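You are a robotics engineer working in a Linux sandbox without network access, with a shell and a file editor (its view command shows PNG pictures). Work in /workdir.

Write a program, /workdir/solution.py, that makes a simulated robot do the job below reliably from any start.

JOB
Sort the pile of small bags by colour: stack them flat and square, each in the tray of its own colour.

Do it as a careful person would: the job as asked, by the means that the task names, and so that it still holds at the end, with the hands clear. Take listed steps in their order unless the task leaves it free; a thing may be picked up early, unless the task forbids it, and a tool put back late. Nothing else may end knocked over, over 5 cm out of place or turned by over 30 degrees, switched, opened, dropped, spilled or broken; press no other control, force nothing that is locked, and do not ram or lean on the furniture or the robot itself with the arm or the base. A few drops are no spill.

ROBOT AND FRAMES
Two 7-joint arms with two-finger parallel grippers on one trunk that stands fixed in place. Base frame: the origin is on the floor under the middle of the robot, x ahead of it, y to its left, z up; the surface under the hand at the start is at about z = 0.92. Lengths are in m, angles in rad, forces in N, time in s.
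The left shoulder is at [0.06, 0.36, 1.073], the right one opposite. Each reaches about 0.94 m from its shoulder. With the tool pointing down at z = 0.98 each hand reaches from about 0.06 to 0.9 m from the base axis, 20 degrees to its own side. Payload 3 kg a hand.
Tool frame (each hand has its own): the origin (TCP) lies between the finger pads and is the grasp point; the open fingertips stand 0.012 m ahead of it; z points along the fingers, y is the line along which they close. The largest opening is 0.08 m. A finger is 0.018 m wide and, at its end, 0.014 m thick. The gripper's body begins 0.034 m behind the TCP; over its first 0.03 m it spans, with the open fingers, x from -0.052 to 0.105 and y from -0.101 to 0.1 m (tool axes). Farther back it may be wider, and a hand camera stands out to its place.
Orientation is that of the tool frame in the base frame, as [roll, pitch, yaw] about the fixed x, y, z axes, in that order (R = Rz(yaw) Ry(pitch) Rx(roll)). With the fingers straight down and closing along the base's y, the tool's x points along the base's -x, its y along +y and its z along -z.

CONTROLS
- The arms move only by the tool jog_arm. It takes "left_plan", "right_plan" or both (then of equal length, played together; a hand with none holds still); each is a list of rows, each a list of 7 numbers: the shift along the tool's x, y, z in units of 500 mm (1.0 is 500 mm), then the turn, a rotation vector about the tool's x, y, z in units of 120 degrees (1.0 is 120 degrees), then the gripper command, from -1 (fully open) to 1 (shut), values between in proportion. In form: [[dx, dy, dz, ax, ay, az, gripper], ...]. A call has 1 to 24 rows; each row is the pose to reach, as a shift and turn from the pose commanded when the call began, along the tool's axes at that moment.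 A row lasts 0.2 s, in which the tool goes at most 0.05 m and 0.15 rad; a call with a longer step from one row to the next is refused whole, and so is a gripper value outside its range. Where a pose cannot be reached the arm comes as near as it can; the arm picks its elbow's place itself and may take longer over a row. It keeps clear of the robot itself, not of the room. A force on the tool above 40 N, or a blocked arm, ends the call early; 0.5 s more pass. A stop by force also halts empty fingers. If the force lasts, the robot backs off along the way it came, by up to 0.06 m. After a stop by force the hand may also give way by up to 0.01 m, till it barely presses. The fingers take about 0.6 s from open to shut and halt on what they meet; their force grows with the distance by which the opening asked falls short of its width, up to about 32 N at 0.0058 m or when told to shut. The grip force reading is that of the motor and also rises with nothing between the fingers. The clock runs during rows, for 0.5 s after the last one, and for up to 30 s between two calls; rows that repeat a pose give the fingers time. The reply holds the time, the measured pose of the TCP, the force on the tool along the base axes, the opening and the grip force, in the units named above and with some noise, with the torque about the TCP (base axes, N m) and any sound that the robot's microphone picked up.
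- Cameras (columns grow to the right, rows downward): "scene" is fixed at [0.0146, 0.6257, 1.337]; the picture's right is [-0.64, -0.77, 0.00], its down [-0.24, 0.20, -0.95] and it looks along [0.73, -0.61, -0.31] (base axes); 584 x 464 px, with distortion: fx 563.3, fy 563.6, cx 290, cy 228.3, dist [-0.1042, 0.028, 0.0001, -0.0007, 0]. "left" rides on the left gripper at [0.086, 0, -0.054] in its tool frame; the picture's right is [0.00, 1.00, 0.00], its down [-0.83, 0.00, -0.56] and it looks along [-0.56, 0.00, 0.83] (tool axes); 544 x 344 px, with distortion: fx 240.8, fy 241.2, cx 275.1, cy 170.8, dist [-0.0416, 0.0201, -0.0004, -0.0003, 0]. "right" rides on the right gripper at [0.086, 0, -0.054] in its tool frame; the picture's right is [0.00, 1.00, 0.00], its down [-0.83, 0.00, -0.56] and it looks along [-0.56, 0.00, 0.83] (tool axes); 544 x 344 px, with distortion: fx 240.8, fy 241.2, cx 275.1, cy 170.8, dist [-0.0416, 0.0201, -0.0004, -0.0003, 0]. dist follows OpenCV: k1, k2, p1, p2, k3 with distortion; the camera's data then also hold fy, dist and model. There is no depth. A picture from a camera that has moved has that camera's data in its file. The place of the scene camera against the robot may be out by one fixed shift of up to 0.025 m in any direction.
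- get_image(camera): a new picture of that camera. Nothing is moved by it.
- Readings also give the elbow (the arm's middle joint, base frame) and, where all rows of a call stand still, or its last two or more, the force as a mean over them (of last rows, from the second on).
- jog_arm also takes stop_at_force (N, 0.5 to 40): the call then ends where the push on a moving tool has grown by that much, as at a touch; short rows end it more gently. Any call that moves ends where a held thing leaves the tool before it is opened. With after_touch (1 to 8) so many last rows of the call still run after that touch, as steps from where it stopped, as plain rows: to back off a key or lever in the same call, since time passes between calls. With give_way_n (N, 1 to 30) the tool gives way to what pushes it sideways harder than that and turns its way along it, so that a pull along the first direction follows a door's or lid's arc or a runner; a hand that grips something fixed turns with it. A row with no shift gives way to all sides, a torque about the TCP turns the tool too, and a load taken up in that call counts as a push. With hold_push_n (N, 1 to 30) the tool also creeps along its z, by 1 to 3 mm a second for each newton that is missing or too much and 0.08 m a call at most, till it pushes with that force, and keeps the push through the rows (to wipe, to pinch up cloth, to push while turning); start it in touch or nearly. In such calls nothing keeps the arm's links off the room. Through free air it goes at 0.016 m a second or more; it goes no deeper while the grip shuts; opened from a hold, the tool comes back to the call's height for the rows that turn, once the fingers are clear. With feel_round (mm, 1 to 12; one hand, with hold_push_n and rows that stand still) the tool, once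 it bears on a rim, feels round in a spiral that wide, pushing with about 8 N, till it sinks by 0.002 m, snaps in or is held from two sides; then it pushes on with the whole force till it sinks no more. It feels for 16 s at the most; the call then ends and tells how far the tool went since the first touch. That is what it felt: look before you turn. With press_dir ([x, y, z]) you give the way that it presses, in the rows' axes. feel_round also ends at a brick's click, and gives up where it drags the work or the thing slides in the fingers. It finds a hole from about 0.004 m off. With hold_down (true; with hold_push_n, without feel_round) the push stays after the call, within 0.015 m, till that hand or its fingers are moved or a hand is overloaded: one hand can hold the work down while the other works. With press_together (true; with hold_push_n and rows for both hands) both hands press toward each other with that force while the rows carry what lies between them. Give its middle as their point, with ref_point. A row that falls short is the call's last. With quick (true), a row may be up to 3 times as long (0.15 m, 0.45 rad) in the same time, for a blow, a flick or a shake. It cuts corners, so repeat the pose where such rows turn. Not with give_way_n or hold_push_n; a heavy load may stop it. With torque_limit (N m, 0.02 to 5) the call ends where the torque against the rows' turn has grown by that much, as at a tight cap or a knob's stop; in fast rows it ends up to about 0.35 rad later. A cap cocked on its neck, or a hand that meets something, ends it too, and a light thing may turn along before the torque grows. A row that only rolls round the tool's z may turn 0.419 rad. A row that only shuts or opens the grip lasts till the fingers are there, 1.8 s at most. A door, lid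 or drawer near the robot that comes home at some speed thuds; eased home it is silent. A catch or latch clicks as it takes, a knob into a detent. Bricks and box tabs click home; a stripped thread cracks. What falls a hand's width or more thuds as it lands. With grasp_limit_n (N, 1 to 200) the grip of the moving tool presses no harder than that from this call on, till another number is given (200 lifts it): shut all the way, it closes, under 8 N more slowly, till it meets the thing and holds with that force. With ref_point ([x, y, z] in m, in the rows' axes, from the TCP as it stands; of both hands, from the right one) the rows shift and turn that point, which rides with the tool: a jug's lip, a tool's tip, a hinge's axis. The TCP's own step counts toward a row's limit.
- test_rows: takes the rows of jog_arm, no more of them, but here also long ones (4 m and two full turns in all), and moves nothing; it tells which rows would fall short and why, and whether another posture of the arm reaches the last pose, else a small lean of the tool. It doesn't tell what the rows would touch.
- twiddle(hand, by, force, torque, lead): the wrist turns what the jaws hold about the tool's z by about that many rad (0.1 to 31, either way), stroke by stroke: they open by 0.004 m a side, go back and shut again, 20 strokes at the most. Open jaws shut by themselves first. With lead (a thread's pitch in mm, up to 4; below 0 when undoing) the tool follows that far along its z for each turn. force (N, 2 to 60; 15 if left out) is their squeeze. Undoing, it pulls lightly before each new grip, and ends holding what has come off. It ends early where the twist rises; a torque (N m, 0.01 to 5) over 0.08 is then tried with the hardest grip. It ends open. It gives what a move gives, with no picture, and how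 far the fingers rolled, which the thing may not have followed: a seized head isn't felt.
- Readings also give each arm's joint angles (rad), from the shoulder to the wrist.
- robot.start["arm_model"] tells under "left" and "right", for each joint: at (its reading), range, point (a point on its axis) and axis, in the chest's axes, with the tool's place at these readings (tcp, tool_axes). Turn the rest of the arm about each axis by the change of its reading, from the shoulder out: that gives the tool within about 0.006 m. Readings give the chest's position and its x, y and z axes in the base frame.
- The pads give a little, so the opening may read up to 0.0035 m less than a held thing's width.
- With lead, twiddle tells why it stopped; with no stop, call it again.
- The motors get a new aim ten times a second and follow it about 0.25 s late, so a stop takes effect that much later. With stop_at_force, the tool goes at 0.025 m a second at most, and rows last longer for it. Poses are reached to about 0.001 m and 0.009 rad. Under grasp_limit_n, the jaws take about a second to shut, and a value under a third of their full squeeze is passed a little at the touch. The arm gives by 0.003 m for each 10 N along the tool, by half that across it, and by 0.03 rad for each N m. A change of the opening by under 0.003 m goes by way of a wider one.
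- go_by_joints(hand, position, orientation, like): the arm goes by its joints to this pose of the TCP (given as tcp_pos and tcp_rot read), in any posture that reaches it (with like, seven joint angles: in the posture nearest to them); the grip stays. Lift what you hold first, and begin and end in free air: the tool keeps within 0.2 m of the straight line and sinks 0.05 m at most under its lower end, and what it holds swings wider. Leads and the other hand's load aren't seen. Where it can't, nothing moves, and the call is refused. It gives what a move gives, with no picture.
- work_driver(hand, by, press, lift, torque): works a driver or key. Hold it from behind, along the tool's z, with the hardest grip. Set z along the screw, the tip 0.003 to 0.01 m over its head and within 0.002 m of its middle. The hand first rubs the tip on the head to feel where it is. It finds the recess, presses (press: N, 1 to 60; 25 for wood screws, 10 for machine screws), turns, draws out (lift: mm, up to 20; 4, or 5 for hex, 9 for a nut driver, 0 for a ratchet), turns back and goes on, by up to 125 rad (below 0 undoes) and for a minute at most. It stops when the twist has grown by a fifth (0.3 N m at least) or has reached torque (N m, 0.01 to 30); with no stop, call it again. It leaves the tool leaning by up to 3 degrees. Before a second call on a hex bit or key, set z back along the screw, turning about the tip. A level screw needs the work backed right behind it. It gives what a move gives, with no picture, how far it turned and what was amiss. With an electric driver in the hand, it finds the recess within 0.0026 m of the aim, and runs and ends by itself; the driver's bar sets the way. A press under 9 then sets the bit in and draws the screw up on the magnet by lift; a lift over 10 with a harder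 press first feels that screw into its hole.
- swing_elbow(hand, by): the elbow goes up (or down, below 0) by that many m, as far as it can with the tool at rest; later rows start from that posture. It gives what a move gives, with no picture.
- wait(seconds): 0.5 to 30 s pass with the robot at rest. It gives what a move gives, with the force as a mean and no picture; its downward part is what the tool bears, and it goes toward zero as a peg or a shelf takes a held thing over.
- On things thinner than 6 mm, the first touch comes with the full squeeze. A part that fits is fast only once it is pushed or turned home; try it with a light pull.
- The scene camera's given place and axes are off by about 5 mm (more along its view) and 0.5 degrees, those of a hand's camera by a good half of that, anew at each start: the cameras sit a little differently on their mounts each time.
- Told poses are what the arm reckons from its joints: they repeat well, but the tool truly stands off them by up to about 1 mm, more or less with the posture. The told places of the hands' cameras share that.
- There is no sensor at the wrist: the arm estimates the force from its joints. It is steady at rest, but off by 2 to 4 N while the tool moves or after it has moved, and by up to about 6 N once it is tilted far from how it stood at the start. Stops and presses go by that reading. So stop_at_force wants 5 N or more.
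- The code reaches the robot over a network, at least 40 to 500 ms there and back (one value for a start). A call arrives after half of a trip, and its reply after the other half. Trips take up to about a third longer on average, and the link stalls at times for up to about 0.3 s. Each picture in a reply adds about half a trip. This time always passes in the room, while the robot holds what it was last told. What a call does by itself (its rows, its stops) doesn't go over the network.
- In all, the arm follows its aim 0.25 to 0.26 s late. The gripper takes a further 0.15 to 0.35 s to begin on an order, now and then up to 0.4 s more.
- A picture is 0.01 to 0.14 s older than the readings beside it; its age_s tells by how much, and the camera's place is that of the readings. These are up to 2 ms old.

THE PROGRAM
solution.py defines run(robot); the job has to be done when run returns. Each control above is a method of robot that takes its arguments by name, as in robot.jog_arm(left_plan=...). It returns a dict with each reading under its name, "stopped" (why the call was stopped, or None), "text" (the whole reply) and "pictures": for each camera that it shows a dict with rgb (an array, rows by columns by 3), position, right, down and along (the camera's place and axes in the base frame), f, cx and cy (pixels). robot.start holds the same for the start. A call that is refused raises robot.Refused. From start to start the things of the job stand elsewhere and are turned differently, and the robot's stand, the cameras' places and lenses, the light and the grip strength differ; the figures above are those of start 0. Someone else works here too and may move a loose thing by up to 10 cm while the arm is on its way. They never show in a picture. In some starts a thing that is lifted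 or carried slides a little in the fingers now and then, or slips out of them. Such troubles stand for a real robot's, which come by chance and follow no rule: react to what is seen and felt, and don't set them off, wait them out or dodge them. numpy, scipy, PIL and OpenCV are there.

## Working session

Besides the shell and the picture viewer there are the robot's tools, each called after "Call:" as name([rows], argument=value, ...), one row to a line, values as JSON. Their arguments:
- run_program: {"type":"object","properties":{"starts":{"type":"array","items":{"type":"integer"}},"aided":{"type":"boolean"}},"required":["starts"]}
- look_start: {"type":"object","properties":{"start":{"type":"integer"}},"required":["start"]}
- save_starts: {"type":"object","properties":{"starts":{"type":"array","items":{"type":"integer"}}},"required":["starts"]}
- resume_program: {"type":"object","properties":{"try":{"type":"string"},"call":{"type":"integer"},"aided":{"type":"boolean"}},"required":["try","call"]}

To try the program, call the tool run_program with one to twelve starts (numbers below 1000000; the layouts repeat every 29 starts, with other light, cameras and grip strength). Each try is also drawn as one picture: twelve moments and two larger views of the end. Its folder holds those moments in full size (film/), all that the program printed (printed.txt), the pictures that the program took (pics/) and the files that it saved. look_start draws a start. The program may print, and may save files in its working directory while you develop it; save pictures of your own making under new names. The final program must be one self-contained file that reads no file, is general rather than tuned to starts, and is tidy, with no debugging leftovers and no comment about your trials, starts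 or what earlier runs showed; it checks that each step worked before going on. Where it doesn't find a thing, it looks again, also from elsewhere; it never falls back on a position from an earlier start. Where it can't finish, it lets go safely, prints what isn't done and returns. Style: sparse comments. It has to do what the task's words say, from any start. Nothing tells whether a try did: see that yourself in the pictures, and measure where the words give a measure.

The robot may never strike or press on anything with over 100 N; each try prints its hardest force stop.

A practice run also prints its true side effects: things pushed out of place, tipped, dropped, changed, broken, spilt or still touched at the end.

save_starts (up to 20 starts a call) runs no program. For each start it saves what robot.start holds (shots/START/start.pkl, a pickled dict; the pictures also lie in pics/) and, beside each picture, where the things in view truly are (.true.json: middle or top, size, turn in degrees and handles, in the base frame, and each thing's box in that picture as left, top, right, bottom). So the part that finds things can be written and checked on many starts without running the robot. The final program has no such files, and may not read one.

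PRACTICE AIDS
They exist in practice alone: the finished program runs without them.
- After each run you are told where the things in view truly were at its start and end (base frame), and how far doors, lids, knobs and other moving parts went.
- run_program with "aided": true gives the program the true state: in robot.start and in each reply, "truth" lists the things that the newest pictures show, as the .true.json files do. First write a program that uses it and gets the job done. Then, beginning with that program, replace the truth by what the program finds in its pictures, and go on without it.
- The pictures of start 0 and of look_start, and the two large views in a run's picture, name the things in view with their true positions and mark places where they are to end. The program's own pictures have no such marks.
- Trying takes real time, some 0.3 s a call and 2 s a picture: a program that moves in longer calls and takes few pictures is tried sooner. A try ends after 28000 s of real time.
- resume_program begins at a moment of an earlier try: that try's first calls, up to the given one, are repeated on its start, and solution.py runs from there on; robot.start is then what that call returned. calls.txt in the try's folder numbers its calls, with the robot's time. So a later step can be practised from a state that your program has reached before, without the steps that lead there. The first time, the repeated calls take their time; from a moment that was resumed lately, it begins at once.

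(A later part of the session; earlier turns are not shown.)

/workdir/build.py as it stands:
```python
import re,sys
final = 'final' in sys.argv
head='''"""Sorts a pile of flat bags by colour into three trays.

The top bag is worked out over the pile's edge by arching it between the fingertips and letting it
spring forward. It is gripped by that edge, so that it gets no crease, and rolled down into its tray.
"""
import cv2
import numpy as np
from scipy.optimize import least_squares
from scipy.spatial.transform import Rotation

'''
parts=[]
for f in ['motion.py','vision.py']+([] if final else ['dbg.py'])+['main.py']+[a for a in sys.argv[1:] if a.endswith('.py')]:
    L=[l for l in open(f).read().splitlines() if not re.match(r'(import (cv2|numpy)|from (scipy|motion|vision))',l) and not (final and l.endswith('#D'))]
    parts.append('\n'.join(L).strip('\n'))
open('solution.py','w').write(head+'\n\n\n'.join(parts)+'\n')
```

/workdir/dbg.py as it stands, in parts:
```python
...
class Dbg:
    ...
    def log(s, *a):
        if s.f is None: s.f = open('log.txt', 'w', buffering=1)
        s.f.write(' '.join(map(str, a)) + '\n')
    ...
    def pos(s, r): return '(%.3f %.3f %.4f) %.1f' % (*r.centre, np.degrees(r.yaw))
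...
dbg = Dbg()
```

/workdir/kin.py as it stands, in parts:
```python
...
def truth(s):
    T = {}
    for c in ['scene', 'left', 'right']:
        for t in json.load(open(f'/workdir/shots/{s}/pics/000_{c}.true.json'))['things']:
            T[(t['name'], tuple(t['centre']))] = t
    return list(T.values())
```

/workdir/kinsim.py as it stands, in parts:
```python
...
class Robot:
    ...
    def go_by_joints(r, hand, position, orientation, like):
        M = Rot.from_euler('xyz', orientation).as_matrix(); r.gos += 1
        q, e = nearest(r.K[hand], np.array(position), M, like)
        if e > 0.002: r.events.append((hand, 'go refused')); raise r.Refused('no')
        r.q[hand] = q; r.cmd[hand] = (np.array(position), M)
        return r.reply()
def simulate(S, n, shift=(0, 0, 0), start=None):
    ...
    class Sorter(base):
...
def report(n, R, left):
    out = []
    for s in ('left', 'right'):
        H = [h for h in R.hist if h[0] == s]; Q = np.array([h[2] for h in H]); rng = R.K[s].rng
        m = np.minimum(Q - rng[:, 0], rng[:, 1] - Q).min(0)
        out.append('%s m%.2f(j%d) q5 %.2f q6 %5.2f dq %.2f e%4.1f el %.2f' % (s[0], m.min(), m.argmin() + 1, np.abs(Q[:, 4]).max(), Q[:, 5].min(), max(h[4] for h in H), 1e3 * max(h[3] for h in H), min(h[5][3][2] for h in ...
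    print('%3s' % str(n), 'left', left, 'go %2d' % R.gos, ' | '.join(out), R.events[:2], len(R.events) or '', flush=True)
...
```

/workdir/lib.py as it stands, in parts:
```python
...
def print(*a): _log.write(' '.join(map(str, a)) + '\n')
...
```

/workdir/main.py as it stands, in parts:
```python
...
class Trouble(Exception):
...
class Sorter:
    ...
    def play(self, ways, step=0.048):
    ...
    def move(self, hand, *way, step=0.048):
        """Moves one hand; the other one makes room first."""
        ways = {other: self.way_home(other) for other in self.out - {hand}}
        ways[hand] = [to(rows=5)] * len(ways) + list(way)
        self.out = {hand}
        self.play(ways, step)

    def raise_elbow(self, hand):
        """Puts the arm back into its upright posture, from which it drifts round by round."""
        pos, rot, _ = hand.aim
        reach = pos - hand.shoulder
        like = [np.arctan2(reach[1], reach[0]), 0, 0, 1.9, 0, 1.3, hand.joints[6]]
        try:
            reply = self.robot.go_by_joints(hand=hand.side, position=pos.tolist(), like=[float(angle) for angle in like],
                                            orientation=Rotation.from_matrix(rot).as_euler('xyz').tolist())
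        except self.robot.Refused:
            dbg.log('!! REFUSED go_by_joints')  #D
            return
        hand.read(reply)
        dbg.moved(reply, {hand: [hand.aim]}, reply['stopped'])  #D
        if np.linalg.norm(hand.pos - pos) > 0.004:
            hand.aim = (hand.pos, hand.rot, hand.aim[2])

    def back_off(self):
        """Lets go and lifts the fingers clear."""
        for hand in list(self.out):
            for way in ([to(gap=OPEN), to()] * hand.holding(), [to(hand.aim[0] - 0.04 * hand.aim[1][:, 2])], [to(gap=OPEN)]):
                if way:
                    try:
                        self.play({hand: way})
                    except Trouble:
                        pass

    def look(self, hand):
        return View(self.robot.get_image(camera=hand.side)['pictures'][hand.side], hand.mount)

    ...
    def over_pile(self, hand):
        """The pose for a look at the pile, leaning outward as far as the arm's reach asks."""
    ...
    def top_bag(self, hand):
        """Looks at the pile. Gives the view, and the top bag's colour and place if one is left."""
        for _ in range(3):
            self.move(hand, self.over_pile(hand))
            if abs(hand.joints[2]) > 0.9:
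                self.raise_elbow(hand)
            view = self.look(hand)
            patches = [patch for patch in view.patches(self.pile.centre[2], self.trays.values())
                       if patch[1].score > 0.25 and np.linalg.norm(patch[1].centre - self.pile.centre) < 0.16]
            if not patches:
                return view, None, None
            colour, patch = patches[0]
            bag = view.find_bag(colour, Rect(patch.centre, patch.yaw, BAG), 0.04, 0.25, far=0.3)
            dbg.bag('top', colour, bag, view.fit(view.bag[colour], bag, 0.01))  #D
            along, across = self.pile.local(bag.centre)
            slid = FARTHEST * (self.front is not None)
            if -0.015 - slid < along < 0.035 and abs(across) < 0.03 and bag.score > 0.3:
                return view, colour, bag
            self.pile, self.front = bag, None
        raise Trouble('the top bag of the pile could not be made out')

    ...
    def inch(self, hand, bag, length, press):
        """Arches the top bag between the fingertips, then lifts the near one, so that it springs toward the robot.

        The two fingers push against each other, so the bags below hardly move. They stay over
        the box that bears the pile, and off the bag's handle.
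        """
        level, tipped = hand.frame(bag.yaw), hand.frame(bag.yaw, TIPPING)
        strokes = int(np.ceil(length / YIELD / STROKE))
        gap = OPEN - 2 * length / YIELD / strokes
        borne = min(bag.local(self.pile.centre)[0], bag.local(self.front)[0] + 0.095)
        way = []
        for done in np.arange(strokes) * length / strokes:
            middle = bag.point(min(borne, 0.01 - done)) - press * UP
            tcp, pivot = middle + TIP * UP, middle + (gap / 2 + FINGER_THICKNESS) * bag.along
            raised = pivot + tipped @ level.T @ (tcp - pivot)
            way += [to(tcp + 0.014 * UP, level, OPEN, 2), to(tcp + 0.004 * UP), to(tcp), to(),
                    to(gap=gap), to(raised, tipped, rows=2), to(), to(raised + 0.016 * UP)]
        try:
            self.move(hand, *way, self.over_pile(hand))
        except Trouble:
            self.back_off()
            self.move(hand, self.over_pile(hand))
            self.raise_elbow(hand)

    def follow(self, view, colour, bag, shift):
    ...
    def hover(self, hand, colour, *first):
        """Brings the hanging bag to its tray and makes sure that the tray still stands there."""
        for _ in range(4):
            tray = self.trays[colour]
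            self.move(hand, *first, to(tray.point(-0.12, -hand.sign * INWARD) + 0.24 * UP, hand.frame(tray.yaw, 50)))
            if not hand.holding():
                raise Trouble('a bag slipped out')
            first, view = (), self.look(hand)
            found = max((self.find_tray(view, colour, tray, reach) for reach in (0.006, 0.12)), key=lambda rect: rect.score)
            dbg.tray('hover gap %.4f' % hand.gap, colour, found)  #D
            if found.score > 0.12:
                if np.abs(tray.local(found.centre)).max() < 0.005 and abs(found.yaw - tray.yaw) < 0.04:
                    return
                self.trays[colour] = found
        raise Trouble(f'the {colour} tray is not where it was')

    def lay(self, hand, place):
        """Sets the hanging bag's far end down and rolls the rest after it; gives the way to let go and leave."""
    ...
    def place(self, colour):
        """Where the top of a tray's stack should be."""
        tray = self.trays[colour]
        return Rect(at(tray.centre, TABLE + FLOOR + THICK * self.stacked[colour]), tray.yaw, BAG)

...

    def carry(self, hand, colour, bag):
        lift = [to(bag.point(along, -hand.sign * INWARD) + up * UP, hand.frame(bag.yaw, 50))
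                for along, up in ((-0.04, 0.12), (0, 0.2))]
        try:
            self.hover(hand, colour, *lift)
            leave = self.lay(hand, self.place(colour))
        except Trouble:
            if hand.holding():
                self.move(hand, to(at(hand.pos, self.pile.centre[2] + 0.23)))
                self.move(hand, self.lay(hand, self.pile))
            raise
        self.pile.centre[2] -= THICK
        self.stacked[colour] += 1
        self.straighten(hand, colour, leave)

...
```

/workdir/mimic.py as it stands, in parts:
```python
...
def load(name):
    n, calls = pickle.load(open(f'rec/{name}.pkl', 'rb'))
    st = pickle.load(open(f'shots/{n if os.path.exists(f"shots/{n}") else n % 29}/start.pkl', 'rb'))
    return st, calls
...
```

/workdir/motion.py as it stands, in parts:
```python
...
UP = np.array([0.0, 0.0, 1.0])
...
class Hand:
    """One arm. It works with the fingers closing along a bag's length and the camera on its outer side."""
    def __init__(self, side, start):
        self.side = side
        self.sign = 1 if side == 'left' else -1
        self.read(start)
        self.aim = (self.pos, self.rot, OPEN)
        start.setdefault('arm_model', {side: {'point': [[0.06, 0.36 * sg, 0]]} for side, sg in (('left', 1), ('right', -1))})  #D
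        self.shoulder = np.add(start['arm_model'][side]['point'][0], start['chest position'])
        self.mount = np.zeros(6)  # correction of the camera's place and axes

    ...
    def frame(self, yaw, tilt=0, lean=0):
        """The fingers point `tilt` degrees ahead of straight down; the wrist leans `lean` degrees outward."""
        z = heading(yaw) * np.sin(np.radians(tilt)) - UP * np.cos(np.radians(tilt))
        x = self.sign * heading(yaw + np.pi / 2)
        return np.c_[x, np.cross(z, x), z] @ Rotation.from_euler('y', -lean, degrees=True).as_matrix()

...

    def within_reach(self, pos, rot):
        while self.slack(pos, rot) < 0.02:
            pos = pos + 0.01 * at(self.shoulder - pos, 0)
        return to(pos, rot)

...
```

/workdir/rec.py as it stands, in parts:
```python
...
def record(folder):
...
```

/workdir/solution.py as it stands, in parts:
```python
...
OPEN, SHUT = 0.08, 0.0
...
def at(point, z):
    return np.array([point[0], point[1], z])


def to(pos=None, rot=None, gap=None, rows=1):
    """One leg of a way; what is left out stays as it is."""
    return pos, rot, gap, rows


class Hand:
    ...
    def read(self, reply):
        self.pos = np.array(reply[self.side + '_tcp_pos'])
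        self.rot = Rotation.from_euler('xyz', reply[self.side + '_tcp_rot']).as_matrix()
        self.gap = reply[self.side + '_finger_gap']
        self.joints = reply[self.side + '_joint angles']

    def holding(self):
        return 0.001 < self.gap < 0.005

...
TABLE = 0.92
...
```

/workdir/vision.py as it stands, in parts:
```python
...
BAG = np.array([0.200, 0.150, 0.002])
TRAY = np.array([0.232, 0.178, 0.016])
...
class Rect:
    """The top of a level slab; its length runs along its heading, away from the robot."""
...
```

```bash
cd /workdir && python3 - <<'EOF'
def sub(f, pairs):
    s = open(f).read()
    for a, b in pairs:
        assert s.count(a) == 1, (f, a, s.count(a))
        s = s.replace(a, b)
    open(f, 'w').write(s)
sub('main.py', [
("""        like = [np.arctan2(reach[1], reach[0]), 0, 0, 1.9, 0, 1.3, hand.joints[6]]
""", """        like = [-hand.sign * np.arctan2(reach[1], reach[0]), 0, 0, 1.9, 0, 1.3, -0.8]
"""),
("""    def back_off(self):
        \"\"\"Lets go and lifts the fingers clear.\"\"\"
        for hand in list(self.out):
            for way in ([to(gap=OPEN), to()] * hand.holding(), [to(hand.aim[0] - 0.04 * hand.aim[1][:, 2])], [to(gap=OPEN)]):
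                if way:
                    try:
                        self.play({hand: way})
                    except Trouble:
                        pass
""", """    def attempt(self, hand, *way):
        \"\"\"Moves a hand as far as it gets.\"\"\"
        with suppress(Trouble):
            self.play({hand: way})

    def unwind(self, hand):
        \"\"\"Lifts the hand into free air and frees its joints there.\"\"\"
        self.attempt(hand, to(at(hand.aim[0], max(hand.aim[0][2], TABLE + 0.33))))
        if hand.pos[2] > TABLE + 0.15:
            self.raise_elbow(hand)

    def back_off(self):
        \"\"\"Lets go and lifts the fingers clear.\"\"\"
        for hand in list(self.out):
            if hand.holding():
                self.attempt(hand, to(gap=OPEN), to())
            self.attempt(hand, to(hand.aim[0] - 0.04 * hand.aim[1][:, 2]), to(gap=OPEN))
            self.unwind(hand)
"""),
("""            if abs(hand.joints[2]) > 0.9:
""", """            if abs(hand.joints[2]) > 0.3:
"""),
("""            self.back_off()
            self.move(hand, self.over_pile(hand))
            self.raise_elbow(hand)
""", """            self.back_off()
            self.move(hand, self.over_pile(hand))
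"""),
("""            if not hand.holding():
                raise Trouble('a bag slipped out')
            first, view = (), self.look(hand)
""", """            if not hand.holding():
                raise Trouble('a bag slipped out')
            if abs(hand.joints[4]) > 2:
                raise Trouble('the wrist is too twisted to lay a bag down')
            first, view = (), self.look(hand)
"""),
("""        try:
            self.hover(hand, colour, *lift)
            leave = self.lay(hand, self.place(colour))
        except Trouble:
            if hand.holding():
                self.move(hand, to(at(hand.pos, self.pile.centre[2] + 0.23)))
                self.move(hand, self.lay(hand, self.pile))
            raise
""", """        for tries_left in reversed(range(3)):
            try:
                self.hover(hand, colour, *lift)
                leave = self.lay(hand, self.place(colour))
                break
            except Trouble:
                dbg.log('CARRY TROUBLE', __import__('sys').exc_info()[1], hand.joints)  #D
                if not hand.holding():
                    raise
                self.unwind(hand)
                lift = []
                if not tries_left:
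                    self.move(hand, self.lay(hand, self.pile))
                    raise
"""),
("""    def carry(self, hand, colour, bag):
""", """    def carry(self, hand, colour, bag):
        \"\"\"Lays the gripped bag into its tray, or back on the pile if that keeps failing.\"\"\"
"""),
])
sub('build.py', [('''"""
import cv2
''', '''"""
from contextlib import suppress

import cv2
''')])
EOF
python3 build.py final && cp solution.py cand.py && cat > sweep2.py <<'EOF'
import sys, types, numpy as np, kinsim
src = open('cand.py').read()
def variant(delta):
    s = src.replace("            if abs(hand.joints[2]) > 0.3:\n                self.raise_elbow(hand)", f"            self.raise_elbow(hand, {delta})") if delta else src
    s = s.replace("def raise_elbow(self, hand):", "def raise_elbow(self, hand, d=0):").replace("reach[0]), 0, 0, 1.9", "reach[0]) + d, 0, -d, 1.9")
    m = types.ModuleType('m'); exec(s, m.__dict__); return m
d = float(sys.argv[1]); S = variant(d)
for n in (map(int, sys.argv[2:]) if sys.argv[2:] else range(29)):
    R, left = kinsim.simulate(S, n); R.events = [e[:3] for e in R.events]; kinsim.report(n, R, left)
EOF
(python3 sweep2.py 0 > s1.txt & (python3 sweep2.py 0.8 2 5 7 14 16 18 27; python3 sweep2.py 0.4 5 7 13 25 26; python3 sweep2.py -0.8 14 16 18 27) > s2.txt; wait); cut -c1-210 s1.txt; echo; cut -c1-230 s2.txt
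```

```text
  0 left 0 go 11 l m0.22(j4) q5 1.44 q6  0.08 dq 0.35 e 0.4 el 1.23 | r m0.80(j6) q5 1.06 q6  0.23 dq 0.34 e 0.2 el 1.27 [] 
  1 left 0 go  6 l m0.55(j4) q5 1.48 q6  0.27 dq 0.39 e 0.3 el 1.27 | r m0.55(j4) q5 1.30 q6  0.10 dq 0.34 e 0.4 el 1.26 [] 
  2 left 0 go  4 l m0.09(j4) q5 1.30 q6 -0.39 dq 0.49 e 0.3 el 1.27 | r m0.73(j6) q5 1.00 q6  0.15 dq 0.29 e 0.2 el 1.23 [] 
  3 left 0 go  8 l m0.00(j4) q5 1.43 q6 -0.28 dq 0.48 e 0.3 el 1.26 | r m0.72(j6) q5 1.06 q6  0.14 dq 0.27 e 0.3 el 1.32 [] 
  4 left 0 go  8 l m0.40(j4) q5 1.25 q6  0.34 dq 0.35 e 0.3 el 1.27 | r m0.49(j4) q5 1.47 q6  0.12 dq 0.36 e 0.3 el 1.26 [] 
  5 left 0 go  7 l m0.57(j4) q5 1.02 q6  0.17 dq 0.35 e 0.2 el 1.23 | r m0.17(j6) q5 1.44 q6 -0.40 dq 0.94 e 0.3 el 1.25 [] 
  6 left 0 go  4 l m0.56(j4) q5 1.02 q6  0.25 dq 0.30 e 0.2 el 1.29 | r m0.17(j6) q5 1.93 q6 -0.41 dq 0.67 e 0.3 el 1.22 [] 
  7 left 0 go 11 l m0.00(j4) q5 1.21 q6 -0.36 dq 0.39 e 0.3 el 1.25 | r m0.79(j4) q5 0.85 q6  0.32 dq 0.29 e 0.2 el 1.24 [] 
  8 left 0 go  9 l m0.14(j4) q5 1.53 q6 -0.17 dq 0.34 e 0.3 el 1.23 | r m0.75(j4) q5 1.16 q6  0.23 dq 0.27 e 0.2 el 1.28 [] 
  9 left 0 go  8 l m0.46(j4) q5 1.14 q6  0.19 dq 0.31 e 0.4 el 1.23 | r m0.47(j4) q5 1.65 q6  0.22 dq 0.39 e 0.3 el 1.28 [] 
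 10 left 0 go  6 l m0.38(j4) q5 1.58 q6  0.16 dq 0.42 e 0.2 el 1.27 | r m0.63(j4) q5 1.22 q6  0.12 dq 0.30 e 0.4 el 1.26 [] 
 11 left 0 go 10 l m0.15(j4) q5 1.67 q6 -0.29 dq 0.35 e 0.3 el 1.28 | r m0.69(j4) q5 1.09 q6  0.20 dq 0.27 e 0.3 el 1.32 [] 
 12 left 0 go  8 l m0.25(j4) q5 1.44 q6  0.14 dq 0.52 e 0.3 el 1.26 | r m0.54(j4) q5 1.45 q6  0.16 dq 0.36 e 0.3 el 1.32 [] 
 13 left 0 go  8 l m0.02(j4) q5 1.31 q6 -0.34 dq 0.38 e 0.4 el 1.24 | r m0.79(j4) q5 0.98 q6  0.29 dq 0.28 e 0.3 el 1.26 [] 
 14 left 0 go 11 l m0.00(j4) q5 1.06 q6 -0.42 dq 0.46 e 0.3 el 1.26 | r m0.58(j4) q5 0.80 q6  0.35 dq 0.38 e 0.3 el 1.21 [] 
 15 left 0 go  8 l m0.28(j4) q5 1.32 q6  0.13 dq 0.32 e 0.3 el 1.27 | r m0.49(j4) q5 1.44 q6  0.15 dq 0.35 e 0.3 el 1.33 [] 
 16 left 0 go  5 l m0.00(j4) q5 0.93 q6 -0.41 dq 0.42 e 0.3 el 1.25 | r m0.77(j4) q5 0.98 q6  0.37 dq 0.28 e 0.3 el 1.25 [] 
 17 left 0 go  7 l m0.29(j4) q5 1.53 q6  0.20 dq 0.40 e 0.3 el 1.28 | r m0.71(j4) q5 1.24 q6  0.17 dq 0.28 e 0.4 el 1.23 [] 
 18 left 0 go 11 l m0.00(j4) q5 1.40 q6 -0.49 dq 0.74 e 0.3 el 1.25 | r m0.80(j4) q5 0.85 q6  0.34 dq 0.28 e 0.3 el 1.25 [] 
 19 left 0 go  8 l m0.14(j4) q5 1.79 q6 -0.30 dq 0.37 e 0.3 el 1.23 | r m0.77(j4) q5 1.13 q6  0.22 dq 0.27 e 0.2 el 1.28 [] 
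 20 left 0 go  9 l m0.22(j4) q5 1.40 q6  0.04 dq 0.36 e 0.4 el 1.23 | r m0.67(j4) q5 1.29 q6  0.24 dq 0.30 e 0.3 el 1.28 [] 
 21 left 0 go  7 l m0.29(j4) q5 1.23 q6  0.13 dq 0.34 e 0.3 el 1.28 | r m0.56(j4) q5 1.41 q6  0.16 dq 0.34 e 0.3 el 1.32 [] 
 22 left 0 go  7 l m0.30(j4) q5 1.26 q6  0.12 dq 0.32 e 0.3 el 1.27 | r m0.41(j4) q5 1.33 q6  0.19 dq 0.30 e 0.3 el 1.32 [] 
 23 left 0 go  9 l m0.46(j4) q5 1.06 q6  0.10 dq 0.59 e 0.3 el 1.27 | r m0.28(j6) q5 1.51 q6 -0.30 dq 0.69 e 0.3 el 1.25 [] 
 24 left 0 go  8 l m0.00(j4) q5 1.38 q6 -0.22 dq 0.55 e 0.3 el 1.24 | r m0.72(j6) q5 1.09 q6  0.14 dq 0.27 e 0.2 el 1.32 [] 
 25 left 0 go  7 l m0.58(j4) q5 1.03 q6  0.17 dq 0.36 e 0.2 el 1.23 | r m0.19(j6) q5 1.23 q6 -0.38 dq 0.76 e 0.3 el 1.29 [] 
 26 left 0 go  8 l m0.58(j4) q5 1.06 q6  0.09 dq 0.27 e 0.3 el 1.28 | r m0.13(j4) q5 1.07 q6 -0.39 dq 0.28 e 0.3 el 1.32 [] 
 27 left 0 go  6 l m0.00(j4) q5 0.85 q6 -0.43 dq 0.58 e 0.3 el 1.25 | r m0.70(j6) q5 1.08 q6  0.13 dq 0.27 e 0.2 el 1.31 [] 
 28 left 0 go  7 l m0.21(j4) q5 1.45 q6  0.06 dq 0.34 e 0.3 el 1.26 | r m0.58(j4) q5 1.28 q6  0.17 dq 0.30 e 0.2 el 1.32 [] 

  2 left 0 go 23 l m0.00(j5) q5 2.86 q6 -0.58 dq 0.88 e115.7 el 1.28 | r m0.00(j1) q5 1.49 q6  0.36 dq 0.29 e74.2 el 1.22 [('right', 'top_bag', 'SHORT'), ('right', 'attempt', 'SHORT')] 10
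  5 left 0 go 18 l m0.57(j4) q5 1.13 q6  0.14 dq 0.51 e 0.3 el 1.23 | r m0.00(j5) q5 2.86 q6 -0.58 dq 1.07 e113.4 el 1.28 [('right', 'hover', 'SHORT'), ('right', 'attempt', 'SHORT')] 2
  7 left 0 go 21 l m0.00(j4) q5 2.00 q6  0.09 dq 0.43 e 0.3 el 1.28 | r m0.70(j2) q5 0.85 q6  0.32 dq 0.29 e 0.2 el 1.24 [] 
 14 left 0 go 25 l m0.00(j5) q5 2.86 q6 -0.58 dq 1.04 e113.3 el 1.27 | r m0.58(j4) q5 0.80 q6  0.35 dq 0.38 e 0.3 el 1.21 [('left', 'attempt', 'SHORT'), ('left', 'hover', 'SHORT')] 6
 16 left 0 go 20 l m0.00(j5) q5 2.86 q6 -0.58 dq 0.67 e113.3 el 1.27 | r m0.67(j2) q5 0.73 q6  0.31 dq 0.29 e 0.3 el 1.24 [('left', 'hover', 'SHORT'), ('left', 'attempt', 'SHORT')] 2
 18 left 0 go 26 l m0.00(j4) q5 2.86 q6 -0.58 dq 0.79 e113.3 el 1.27 | r m0.69(j2) q5 0.85 q6  0.34 dq 0.28 e 0.2 el 1.25 [('left', 'attempt', 'SHORT'), ('left', 'attempt', 'SHORT')] 7
 27 left 0 go 26 l m0.00(j5) q5 2.86 q6 -0.58 dq 0.83 e156.8 el 1.28 | r m0.00(j1) q5 1.64 q6  0.66 dq 0.28 e49.2 el 1.27 [('right', 'top_bag', 'SHORT'), ('right', 'attempt', 'SHORT')] 12
  5 left 0 go 19 l m0.57(j4) q5 1.06 q6  0.15 dq 0.39 e 0.2 el 1.23 | r m0.00(j5) q5 2.86 q6 -0.58 dq 1.32 e113.4 el 1.27 [('right', 'hover', 'SHORT'), ('right', 'attempt', 'SHORT')] 4
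  7 left 0 go 22 l m0.00(j4) q5 2.86 q6 -0.58 dq 0.47 e93.0 el 1.28 | r m0.80(j4) q5 0.85 q6  0.32 dq 0.29 e 0.2 el 1.24 [('left', 'attempt', 'SHORT')] 1
 13 left 0 go 20 l m0.00(j5) q5 2.86 q6 -0.58 dq 0.62 e113.2 el 1.26 | r m0.80(j4) q5 0.88 q6  0.26 dq 0.28 e 0.2 el 1.26 [('left', 'hover', 'SHORT'), ('left', 'attempt', 'SHORT')] 2
 25 left 0 go 19 l m0.58(j4) q5 1.08 q6  0.15 dq 0.38 e 0.2 el 1.23 | r m0.20(j6) q5 2.40 q6 -0.37 dq 0.81 e 0.3 el 1.29 [] 
 26 left 0 go 21 l m0.58(j4) q5 1.15 q6  0.07 dq 0.27 e 0.3 el 1.28 | r m0.00(j5) q5 2.86 q6 -0.58 dq 0.94 e36.5 el 1.32 [('right', 'hover', 'SHORT'), ('right', 'attempt', 'SHORT')] 4
 14 left 0 go 25 l m0.00(j1) q5 2.23 q6 -0.58 dq 0.96 e60.8 el 1.25 | r m0.58(j4) q5 0.80 q6  0.35 dq 0.38 e 0.3 el 1.21 [('left', 'hover', 'SHORT'), ('left', 'attempt', 'SHORT')] 8
 16 left 0 go 19 l m0.01(j4) q5 1.28 q6 -0.44 dq 0.86 e 0.3 el 1.24 | r m0.77(j4) q5 1.12 q6  0.49 dq 0.27 e 0.2 el 1.25 [] 
 18 left 0 go 24 l m0.00(j1) q5 2.20 q6 -0.58 dq 0.77 e60.7 el 1.24 | r m0.79(j4) q5 0.85 q6  0.34 dq 0.28 e 0.2 el 1.25 [('left', 'hover', 'SHORT'), ('left', 'attempt', 'SHORT')] 6
 27 left 0 go 20 l m0.00(j1) q5 2.30 q6 -0.58 dq 0.82 e97.1 el 1.24 | r m0.76(j4) q5 1.08 q6  0.24 dq 0.27 e 0.4 el 1.30 [('left', 'hover', 'SHORT'), ('left', 'attempt', 'SHORT')] 2
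```

```bash
cd /workdir && cat > state.py <<'EOF'
import sys, numpy as np
sys.argv = sys.argv[:1]
import rec, sol_v27_final as S
old = S.Sorter.carry; last = {}
def carry(s, hand, colour, bag):
    f = lambda r: (r.centre.tolist(), float(r.yaw))
    last.update(side=hand.side, colour=colour, bag=f(bag), pile=f(s.pile), trays={c: f(t) for c, t in s.trays.items()}, stacked=dict(s.stacked),
                hands={h.side: (h.mount.tolist(), h.aim[0].tolist(), h.aim[1].tolist(), h.aim[2]) for h in s.hands})
    old(s, hand, colour, bag)
S.Sorter.carry = carry
rec.record('runs/028_start250')
open('j1.py', 'w').write('ST = ' + repr(last) + '''
_prep = Sorter.prepare
def _resume(s):
    if s.trays: return
    s.trays = {c: Rect(*t, TRAY) for c, t in ST['trays'].items()}; s.pile = Rect(*ST['pile'], BAG); s.stacked = ST['stacked']
    for h in s.hands:
        m, p, r, g = ST['hands'][h.side]; h.mount = np.array(m); h.aim = (np.array(p), np.array(r), g)
        if h.side == ST['side']: hand = h
    s.out = {hand}; dbg.log('resume', hand.joints)
    s.carry(hand, ST['colour'], Rect(*ST['bag'], BAG))
Sorter.prepare = _resume
''')
print(last['side'], last['colour'], last['stacked'])
EOF
python3 state.py && python3 build.py j1.py && python3 -c "import solution"
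```

```text
runs/028_start250 119 left 0
left blue {'red': 3, 'green': 2, 'blue': 1}
```

Call:
resume_program(try="028_start250", call=118, aided=true)

```text
start 250: the program ran to its end; ended at 560 s after 92 calls; force stops 0; side effects: none; picture: runs/031_start250/film.png
truly, at the start (base frame, m): small blue bag middle [0.548, 0.22, 0.951], its own corners [[0.468, 0.326, 0.95], [0.421, 0.183, 0.95], [0.611, 0.12, 0.95], [0.658, 0.263, 0.95]], 100% lying open; small blue bag middle [0.55, 0.23, 0.957], its own corners [[0.472, 0.336, 0.957], [0.422, 0.195, 0.956], [0.611, 0.129, 0.956], [0.66, 0.271, 0.956]], 100% lying open; small blue bag middle [0.545, 0.218, 0.959], its own corners [[0.474, 0.33, 0.959], [0.415, 0.191, 0.958], [0.6, 0.114, 0.958], [0.658, 0.252, 0.958]], 100% lying open; small blue bag middle [0.548, 0.218, 0.967], its own corners [[0.475, 0.329, 0.967], [0.419, 0.19, 0.966], [0.604, 0.115, 0.966], [0.66, 0.254, 0.966]], 100% lying open; small red bag middle [0.55, 0.233, 0.953], its own corners [[0.463, 0.334, 0.952], [0.425, 0.189, 0.952], [0.618, 0.137, 0.952], [0.657, 0.282, 0.952]], 100% lying open; small red bag middle [0.552, 0.228, 0.961], its own corners [[0.474, 0.335, 0.961], [0.424, 0.193, 0.96], [0.613, 0.128, 0.96], [0.663, 0.269, 0.96]], 100% lying open; small red bag middle [0.552, 0.231, 0.965], its own corners [[0.474, 0.338, 0.964], [0.424, 0.196, 0.965], [0.613, 0.13, 0.964], [0.663, 0.271, 0.964]], 100% lying open; small red bag middle [0.546, 0.219, 0.971], its own corners [[0.475, 0.331, 0.971], [0.415, 0.193, 0.971], [0.599, 0.114, 0.97], [0.659, 0.251, 0.97]], 100% lying open; small green bag middle [0.546, 0.222, 0.955], its own corners [[0.459, 0.322, 0.954], [0.421, 0.177, 0.954],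 [0.614, 0.126, 0.954], [0.652, 0.271, 0.954]], 100% lying open; small green bag middle [0.548, 0.218, 0.963], its own corners [[0.46, 0.318, 0.963], [0.423, 0.173, 0.962], [0.617, 0.123, 0.962], [0.654, 0.268, 0.962]], 100% lying open; small green bag middle [0.554, 0.227, 0.969], its own corners [[0.482, 0.339, 0.969], [0.424, 0.201, 0.969], [0.608, 0.123, 0.968], [0.666, 0.261, 0.968]], 100% lying open; blue tray middle [0.827, 0.126, 0.928], turned -90.0 degrees; red tray middle [0.828, -0.074, 0.928], turned -91.0 degrees; green tray middle [0.827, 0.313, 0.928], turned -90.0 degrees; flask cup middle [0.7, -0.23, 1.152], turned -70.0 degrees; vacuum flask middle [0.7, -0.23, 1.046], turned -70.0 degrees
truly, at the end (base frame, m): small blue bag middle [0.836, 0.128, 0.931], its own corners [[0.726, 0.202, 0.931], [0.728, 0.052, 0.931], [0.928, 0.054, 0.931], [0.926, 0.204, 0.931]], 100% lying open; small blue bag middle [0.834, 0.128, 0.929], its own corners [[0.724, 0.202, 0.929], [0.725, 0.052, 0.929], [0.925, 0.054, 0.929], [0.924, 0.203, 0.929]], 100% lying open; small blue bag middle [0.834, 0.126, 0.927], its own corners [[0.725, 0.202, 0.927], [0.725, 0.052, 0.927], [0.925, 0.051, 0.927], [0.925, 0.201, 0.927]], 100% lying open; small blue bag middle [0.834, 0.128, 0.925], its own corners [[0.725, 0.204, 0.925], [0.725, 0.054, 0.925], [0.925, 0.053, 0.925], [0.925, 0.203, 0.925]], 100% lying open; small red bag middle [0.838, -0.075, 0.931], its own corners [[0.729, 0.002, 0.931], [0.727, -0.148, 0.931], [0.927, -0.151, 0.931], [0.929, -0.001, 0.931]], 100% lying open; small red bag middle [0.836, -0.074, 0.929], its own corners [[0.726, 0.001, 0.929], [0.726, -0.149, 0.929], [0.926, -0.149, 0.929], [0.926, 0.001, 0.929]], 100% lying open; small red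 bag middle [0.838, -0.074, 0.927], its own corners [[0.729, 0.002, 0.927], [0.729, -0.148, 0.927], [0.929, -0.149, 0.927], [0.929, 0.001, 0.927]], 100% lying open; small red bag middle [0.838, -0.074, 0.925], its own corners [[0.73, 0.003, 0.925], [0.727, -0.147, 0.925], [0.927, -0.15, 0.925], [0.93, -0.001, 0.925]], 100% lying open; small green bag middle [0.835, 0.315, 0.929], its own corners [[0.725, 0.39, 0.929], [0.726, 0.24, 0.929], [0.926, 0.24, 0.929], [0.925, 0.39, 0.929]], 100% lying open; small green bag middle [0.835, 0.312, 0.927], its own corners [[0.724, 0.385, 0.927], [0.727, 0.235, 0.927], [0.927, 0.239, 0.927], [0.924, 0.389, 0.927]], 100% lying open; small green bag middle [0.835, 0.312, 0.925], its own corners [[0.726, 0.388, 0.925], [0.725, 0.238, 0.925], [0.925, 0.236, 0.925], [0.926, 0.386, 0.925]], 100% lying open; blue tray middle [0.827, 0.126, 0.928], turned -90.0 degrees; red tray middle [0.828, -0.074, 0.928], turned -91.0 degrees; green tray middle [0.827, 0.313, 0.928], turned -90.0 degrees; red memory card middle [0.564, 0.505, 0.944], turned -90.0 degrees; orange battery middle [0.614, 0.505, 0.952], turned -90.0 degrees
truly, parts that move: stationery drawer slides from 0 (shut) to 250 (open) mm: 0 at the start, 0 to 0 on the way, 0 at the end
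```

```bash
cd /workdir && cut -c1-260 runs/031_start250/log.txt | head -40; grep -c . runs/031_start250/log.txt; grep "!!\|TROUBLE" runs/031_start250/log.txt | cut -c1-200 | tail -8; python3 - <<'EOF'
import json, numpy as np
np.set_printoptions(precision=2, suppress=True, linewidth=160)
for l in open('/workdir/runs/031_start250/truth.jsonl'):
    r=json.loads(l)
    if r.get('side')=='left' and r['n']<45: print(r['n'], r['aim'], np.array(r['q']), r['off'])
EOF
```

```text
resume [-0.333, -0.354, 0.325, 3.03, -0.857, -0.471, -0.969]
!! SHORT 2 None ['left hand out of reach, approached as far as the arm can: row 9 (row 9: joint 5, 6 at its end (1 is at the shoulder); short by 0.043 m and 0.07 rad)', "left joints allow a turn about the tool's z of: [5.236, -0.349]"]
!! OFF 2 left [-37.9  20.4  -1.8] [-1.894, -0.443, 2.053, 1.489, -2.862, -0.574, 1.721]
CARRY TROUBLE an arm was stopped on its way [-1.894, -0.443, 2.053, 1.489, -2.862, -0.574, 1.721]
!! SHORT 3 None ['left hand out of reach, approached as far as the arm can: row 1 (row 1: joint 5, 6 at its end (1 is at the shoulder); short by 0.037 m and 0.0 rad)', "left joints allow a turn about the tool's z of: [5.236, -0.349]"]
!! OFF 3 left [ -0.4   0.1 -76.3] [-1.89, -0.436, 2.047, 1.491, -2.859, -0.572, 1.717]
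!! REFUSED go_by_joints
!! SHORT 4 None ['left hand out of reach, approached as far as the arm can: row 1 (row 1: joint 5, 6 at its end (1 is at the shoulder); short by 0.041 m and 0.07 rad)', "left joints allow a turn about the tool's z of: [5.236, -0.349]"]
!! OFF 4 left [-36.8  18.7   0.9] [-1.895, -0.443, 2.051, 1.482, -2.854, -0.576, 1.717]
CARRY TROUBLE an arm was stopped on its way [-1.895, -0.443, 2.051, 1.482, -2.854, -0.576, 1.717]
!! SHORT 5 None ['left hand out of reach, approached as far as the arm can: row 1 (row 1: joint 5, 6 at its end (1 is at the shoulder); short by 0.036 m and 0.0 rad)', "left joints allow a turn about the tool's z of: [5.236, -0.349]"]
!! OFF 5 left [ -1.2   0.7 -73.6] [-1.878, -0.435, 2.037, 1.494, -2.862, -0.564, 1.721]
!! REFUSED go_by_joints
!! SHORT 6 None ['left hand out of reach, approached as far as the arm can: row 1 (row 1: joint 5, 6 at its end (1 is at the shoulder); short by 0.041 m and 0.07 rad)', "left joints allow a turn about the tool's z of: [5.236, -0.349]"]
!! OFF 6 left [-35.7  18.7   3.9] [-1.888, -0.443, 2.044, 1.482, -2.854, -0.567, 1.717]
CARRY TROUBLE an arm was stopped on its way [-1.888, -0.443, 2.044, 1.482, -2.854, -0.567, 1.717]
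!! SHORT 7 None ['left hand out of reach, approached as far as the arm can: row 1 (row 1: joint 5, 6 at its end (1 is at the shoulder); short by 0.033 m and 0.0 rad)', "left joints allow a turn about the tool's z of: [5.236, -0.349]"]
!! OFF 7 left [ -0.5  -0.2 -69.5] [-1.887, -0.443, 2.039, 1.473, -2.852, -0.578, 1.716]
!! REFUSED go_by_joints
TROUBLE an arm was stopped on its way
!! OFF 11 left [ 2.  -1.8 -7.3] [0.084, -0.339, 0.045, 2.41, -2.852, -0.571, 1.087]
!! SHORT 12 None ['left hand out of reach, approached as far as the arm can: row 1 (row 1: joint 5, 6 at its end (1 is at the shoulder); short by 0.042 m and 0.0 rad)', "left joints allow a turn about the tool's z of: [4.712, -1.047]"]
!! OFF 12 left [   2.2   -2.1 -179.5] [0.079, -0.34, 0.051, 2.405, -2.855, -0.578, 1.091]
   16 top blue s0.63 err [-0.3 0.2 -2.8] 0.2 free dz -0.9
== blue left slider left t 351.2
   19 slide press 2.0 len 26 share 1.03 s0.54 follower None over 27 ('true 30', [-28, 0, 1, 1, 1], '[0.7 -0.3 -2.9] 0.1', 'droop 1 top 0')
   gap 0.0018
   22 hover gap 0.0018 blue s0.30 err [1.6 -0.2 -0.8] -0.4 
   26 inspect blue s0.99 err [-0.3 -0.1 -3.5] -0.2 free dz -0.1
   26 stack [2, -5, -3, 2] TRUE b [-2.0 0.5 -8.2] -0.3 top 0.927 | b [-2.0 2.5 -10.2] -0.3 top 0.925
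   28 top blue s0.99 err [-0.8 -1.0 -3.0] -0.0 free dz -0.9
== blue left slider left t 386.1
   31 slide press 2.0 len 27 share 1.08 s0.96 follower None over 29 ('true 31', [-30, 3, 3, 3], '[0.1 -0.9 -3.1] -0.3', 'droop 2 top 0')
   gap 0.0018
   34 hover gap 0.0018 blue s0.34 err [1.3 -0.3 -1.8] -0.3 
   38 inspect blue s0.97 err [-0.3 -0.3 -4.0] -0.3 free dz -0.3
   38 stack [3, -6, -4, 3] TRUE b [-2.5 1.8 -6.2] 0.4 top 0.929 | b [-2.0 0.5 -8.2] -0.3 top 0.927 | b [-2.0 2.5 -10.2] -0.3 top 0.925
   41 top green s0.50 err [0.5 1.2 -2.9] -0.2 free dz -3.4
== green left slider left t 424.6
   44 slide press 2.0 len 26 share 1.13 s0.52 follower None over 30 ('true 30', [-30, 0, 0], '[0.9 -1.6 -3.1] -0.1', 'droop 2 top 0')
66
CARRY TROUBLE an arm was stopped on its way [-1.888, -0.443, 2.044, 1.482, -2.854, -0.567, 1.717]
!! SHORT 7 None ['left hand out of reach, approached as far as the arm can: row 1 (row 1: joint 5, 6 at its end (1 is at the shoulder); short by 0.033 m and 0.0 rad)', "left joints allow a turn about 
!! OFF 7 left [ -0.5  -0.2 -69.5] [-1.887, -0.443, 2.039, 1.473, -2.852, -0.578, 1.716]
!! REFUSED go_by_joints
TROUBLE an arm was stopped on its way
!! OFF 11 left [ 2.  -1.8 -7.3] [0.084, -0.339, 0.045, 2.41, -2.852, -0.571, 1.087]
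!! SHORT 12 None ['left hand out of reach, approached as far as the arm can: row 1 (row 1: joint 5, 6 at its end (1 is at the shoulder); short by 0.042 m and 0.0 rad)', "left joints allow a turn about
!! OFF 12 left [   2.2   -2.1 -179.5] [0.079, -0.34, 0.051, 2.405, -2.855, -0.578, 1.091]
2 [0.707, 0.118, 1.173] [-1.89 -0.44  2.05  1.49 -2.86 -0.57  1.72] [-37.89, 20.39, -1.85]
3 [0.669, 0.138, 1.25] [-1.89 -0.44  2.05  1.49 -2.86 -0.57  1.72] [-0.4, 0.1, -76.3]
4 [0.707, 0.118, 1.173] [-1.9  -0.44  2.05  1.48 -2.85 -0.58  1.72] [-36.79, 18.69, 0.85]
5 [0.67, 0.137, 1.25] [-1.88 -0.43  2.04  1.49 -2.86 -0.56  1.72] [-1.2, 0.7, -73.6]
6 [0.707, 0.118, 1.173] [-1.89 -0.44  2.04  1.48 -2.85 -0.57  1.72] [-35.69, 18.69, 3.85]
7 [0.671, 0.137, 1.25] [-1.89 -0.44  2.04  1.47 -2.85 -0.58  1.72] [-0.5, -0.2, -69.5]
8 [0.469, 0.242, 1.029] [-0.56 -0.21  0.62  2.37 -2.53 -0.51  0.76] [-0.18, -0.05, -0.81]
9 [0.469, 0.242, 1.029] [-0.56 -0.21  0.62  2.37 -2.52 -0.5   0.76] [-0.18, -0.15, -0.81]
10 [0.441, 0.254, 1.041] [-0.51 -0.32  0.51  2.46 -2.45 -0.56  0.66] [-0.25, -0.78, -1.51]
11 [0.423, 0.262, 1.076] [ 0.08 -0.34  0.04  2.41 -2.85 -0.57  1.09] [2.0, -1.83, -7.25]
12 [0.423, 0.262, 1.25] [ 0.08 -0.34  0.05  2.4  -2.85 -0.58  1.09] [2.2, -2.13, -179.5]
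13 [0.425, 0.26, 1.07] [ 0.95 -1.01 -0.8   2.88 -0.97  0.71 -1.08] [-0.2, -0.2, -0.3]
14 [0.51, 0.26, 1.097] [ 1.38 -0.57 -1.02  2.28 -0.5   1.24 -1.36] [0.16, 0.9, -0.31]
15 [0.51, 0.26, 1.097] [ 0.92 -0.35 -0.64  2.3  -0.23  1.14 -1.58] [-0.34, -0.5, 0.19]
17 [0.533, 0.224, 0.971] [ 0.94 -0.03 -0.66  2.38 -0.03  0.79 -1.68] [0.19, 0.25, 0.13]
18 [0.51, 0.26, 1.097] [ 0.95 -0.36 -0.67  2.3  -0.25  1.14 -1.56] [-0.44, 0.1, 0.19]
20 [0.446, 0.259, 0.994] [ 0.18 -0.32 -0.26  3.03 -0.81 -0.4  -1.23] [-0.02, -0.04, 0.2]
21 [0.707, 0.118, 1.173] [ 0.76  0.1  -0.42  1.98 -0.78  0.33 -0.57] [-0.69, -0.51, 1.65]
23 [0.756, 0.118, 0.998] [ 0.47  0.46 -0.15  1.8  -0.28  0.41 -0.99] [-0.19, -0.28, 0.4]
24 [0.756, 0.118, 0.998] [ 0.47  0.46 -0.15  1.8  -0.28  0.4  -0.99] [-0.09, -0.28, 0.1]
25 [0.747, 0.126, 1.093] [ 0.49  0.4  -0.13  1.55 -0.25  0.93 -1.05] [-0.01, 0.19, 0.05]
27 [0.51, 0.26, 1.095] [ 0.42 -0.28 -0.19  2.31 -0.06  1.11 -1.71] [0.26, -0.7, -0.21]
29 [0.538, 0.233, 0.969] [ 0.41 -0.01 -0.15  2.37 -0.01  0.79 -1.64] [0.31, -0.08, 0.77]
30 [0.51, 0.26, 1.095] [ 0.38 -0.28 -0.15  2.31 -0.04  1.1  -1.73] [0.66, -0.7, -0.51]
32 [0.444, 0.249, 0.991] [ 0.92 -0.57 -0.93  2.83 -2.09  0.21  0.08] [0.21, 0.15, 0.47]
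33 [0.707, 0.118, 1.173] [ 1.01  0.11 -0.69  1.99 -0.71  0.3  -0.62] [-0.53, 2.19, 0.19]
35 [0.756, 0.118, 1.0] [ 0.61  0.47 -0.29  1.81 -0.14  0.39 -1.08] [0.07, 0.24, -0.1]
36 [0.756, 0.118, 1.0] [ 0.61  0.47 -0.3   1.8  -0.14  0.4  -1.08] [0.37, 0.44, 0.1]
37 [0.747, 0.126, 1.093] [ 0.67  0.42 -0.35  1.56 -0.14  0.92 -1.12] [0.54, 0.21, 0.09]
39 [0.51, 0.26, 1.093] [ 0.62 -0.3  -0.37  2.32 -0.12  1.1  -1.67] [-0.14, -0.4, -0.21]
40 [0.51, 0.26, 1.093] [ 0.94 -0.35 -0.66  2.31 -0.24  1.13 -1.57] [0.26, 0.3, 0.59]
42 [0.538, 0.224, 0.967] [ 0.93 -0.01 -0.65  2.37 -0.01  0.78 -1.54] [0.23, -0.66, 0.23]
43 [0.51, 0.26, 1.093] [ 0.95 -0.36 -0.67  2.31 -0.25  1.12 -1.56] [0.46, -1.1, -0.51]
```

```bash
cd /workdir && sed -n 18,50p motion.py && python3 - <<'EOF'
def sub(f, pairs):
    s = open(f).read()
    for a, b in pairs:
        assert s.count(a) == 1, (f, a, s.count(a))
        s = s.replace(a, b)
    open(f, 'w').write(s)
sub('motion.py', [
("""        self.shoulder = np.add(start['arm_model'][side]['point'][0], start['chest position'])
""", """        self.model = {name: np.array(values) for name, values in start['arm_model'][side].items()}
        self.chest = np.array(start['chest position'])
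        self.shoulder = self.chest + self.model['point'][0]
"""),
("""    def within_reach(self, pos, rot):
""", """    def upright(self, pos, rot):
        \"\"\"The joint angles for this pose with the elbow straight up.\"\"\"
        def misfit(angles):
            p, r = self.model['tcp'], self.model['tool_axes'].T
            turns = Rotation.from_rotvec(self.model['axis'] * (angles - self.model['at'])[:, None]).as_matrix()
            for point, turn in zip(self.model['point'][::-1], turns[::-1]):
                p, r = point + turn @ (p - point), turn @ r
            return np.r_[self.chest + p - pos, 0.3 * (r - rot).ravel(), 0.01 * angles[2]]

        return least_squares(misfit, [0, 0, 0, 1.9, 0, 1.3, -0.8], bounds=self.model['range'].T).x

    def within_reach(self, pos, rot):
"""),
])
sub('main.py', [
("""        reach = pos - hand.shoulder
        like = [-hand.sign * np.arctan2(reach[1], reach[0]), 0, 0, 1.9, 0, 1.3, -0.8]
""", ""),
("""like=[float(angle) for angle in like],""", """like=hand.upright(pos, rot).tolist(),"""),
])
EOF
python3 - <<'EOF'
import pickle
s=pickle.load(open('/workdir/shots/250/start.pkl','rb')); print({k:type(v).__name__ for k,v in s['arm_model']['left'].items()}, list(s['arm_model']))
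EOF
cat > j2.py <<'EOF'
def run(robot):
    np.set_printoptions(precision=2, suppress=True)
    h = Hand('left', robot.start); p0, r0 = h.pos, h.rot
    def go(tag, p, r, like=True):
        q = h.upright(p, r); kw = dict(like=q.tolist()) if like else {}
        try:
            rep = robot.go_by_joints(hand='left', position=p.tolist(), orientation=Rotation.from_matrix(r).as_euler('xyz').tolist(), **kw)
        except robot.Refused as e:
            print(tag, q, 'REFUSED', e); return False
        h.read(rep); print(tag, q, '->', np.array(h.joints), h.pos - p, h.gap, rep['time']); return True
    go('same', p0, r0) or go('up', p0 + 0.08 * UP, r0) or go('back', p0 + [-0.15, 0.05, 0.05], r0) or go('any', p0 + 0.08 * UP, r0, False)
    for p in ([0.51, 0.26, 1.2], [0.7, 0.12, 1.2]):
        go('then', np.array(p), r0)
EOF
python3 build.py j2.py && python3 -c "
import solution as S, pickle, time, numpy as np
np.set_printoptions(precision=2, suppress=True)
st=pickle.load(open('shots/250/start.pkl','rb'))
for side in ('left','right'):
    h=S.Hand(side,st)
    for p,t in (([0.51,0.26,1.1],0),([0.7,0.12,1.25],50),([0.45,-0.1,1.1],0),([0.42,0.1,1.25],45)):
        t0=time.time(); print(side,p,h.upright(np.array(p),h.frame(-0.3,t)),'%.2f s'%(time.time()-t0))
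"
```

```text
    """One leg of a way; what is left out stays as it is."""
    return pos, rot, gap, rows


class Hand:
    """One arm. It works with the fingers closing along a bag's length and the camera on its outer side."""

    def __init__(self, side, start):
        self.side = side
        self.sign = 1 if side == 'left' else -1
        self.read(start)
        self.aim = (self.pos, self.rot, OPEN)
        start.setdefault('arm_model', {side: {'point': [[0.06, 0.36 * sg, 0]]} for side, sg in (('left', 1), ('right', -1))})  #D
        self.shoulder = np.add(start['arm_model'][side]['point'][0], start['chest position'])
        self.mount = np.zeros(6)  # correction of the camera's place and axes

    def read(self, reply):
        self.pos = np.array(reply[self.side + '_tcp_pos'])
        self.rot = Rotation.from_euler('xyz', reply[self.side + '_tcp_rot']).as_matrix()
        self.gap = reply[self.side + '_finger_gap']
        self.joints = reply[self.side + '_joint angles']

    def holding(self):
        return 0.001 < self.gap < 0.005

    def frame(self, yaw, tilt=0, lean=0):
        """The fingers point `tilt` degrees ahead of straight down; the wrist leans `lean` degrees outward."""
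        z = heading(yaw) * np.sin(np.radians(tilt)) - UP * np.cos(np.radians(tilt))
        x = self.sign * heading(yaw + np.pi / 2)
        return np.c_[x, np.cross(z, x), z] @ Rotation.from_euler('y', -lean, degrees=True).as_matrix()

    def slack(self, pos, rot):
        """How far the arm is from full stretch at this pose."""
{'at': 'list', 'range': 'list', 'point': 'list', 'axis': 'list', 'slides': 'list', 'tcp': 'list', 'tool_axes': 'list'} ['left', 'right']
left [0.51, 0.26, 1.1] [ 0.22 -0.28 -0.    2.3   0.    1.12 -1.65] 0.02 s
left [0.7, 0.12, 1.25] [ 0.35  0.    0.    1.97 -0.14  0.3  -1.4 ] 0.01 s
left [0.45, -0.1, 1.1] [ 0.87  0.15  0.    1.81  0.    1.19 -1.  ] 0.01 s
left [0.42, 0.1, 1.25] [ 0.67 -0.74  0.    2.56 -0.46  0.62 -0.92] 0.01 s
right [0.51, 0.26, 1.1] [ 0.94  0.91  0.    0.61  0.    1.63 -0.33] 0.01 s
right [0.7, 0.12, 1.25] [ 0.79  0.62  0.    0.95 -0.81  1.21 -0.32] 0.01 s
right [0.45, -0.1, 1.1] [ 0.59 -0.26  0.    2.28 -0.    1.12 -0.68] 0.01 s
right [0.42, 0.1, 1.25] [ 1.13 -0.04  0.    1.8  -0.8   1.34  0.04] 0.01 s
```

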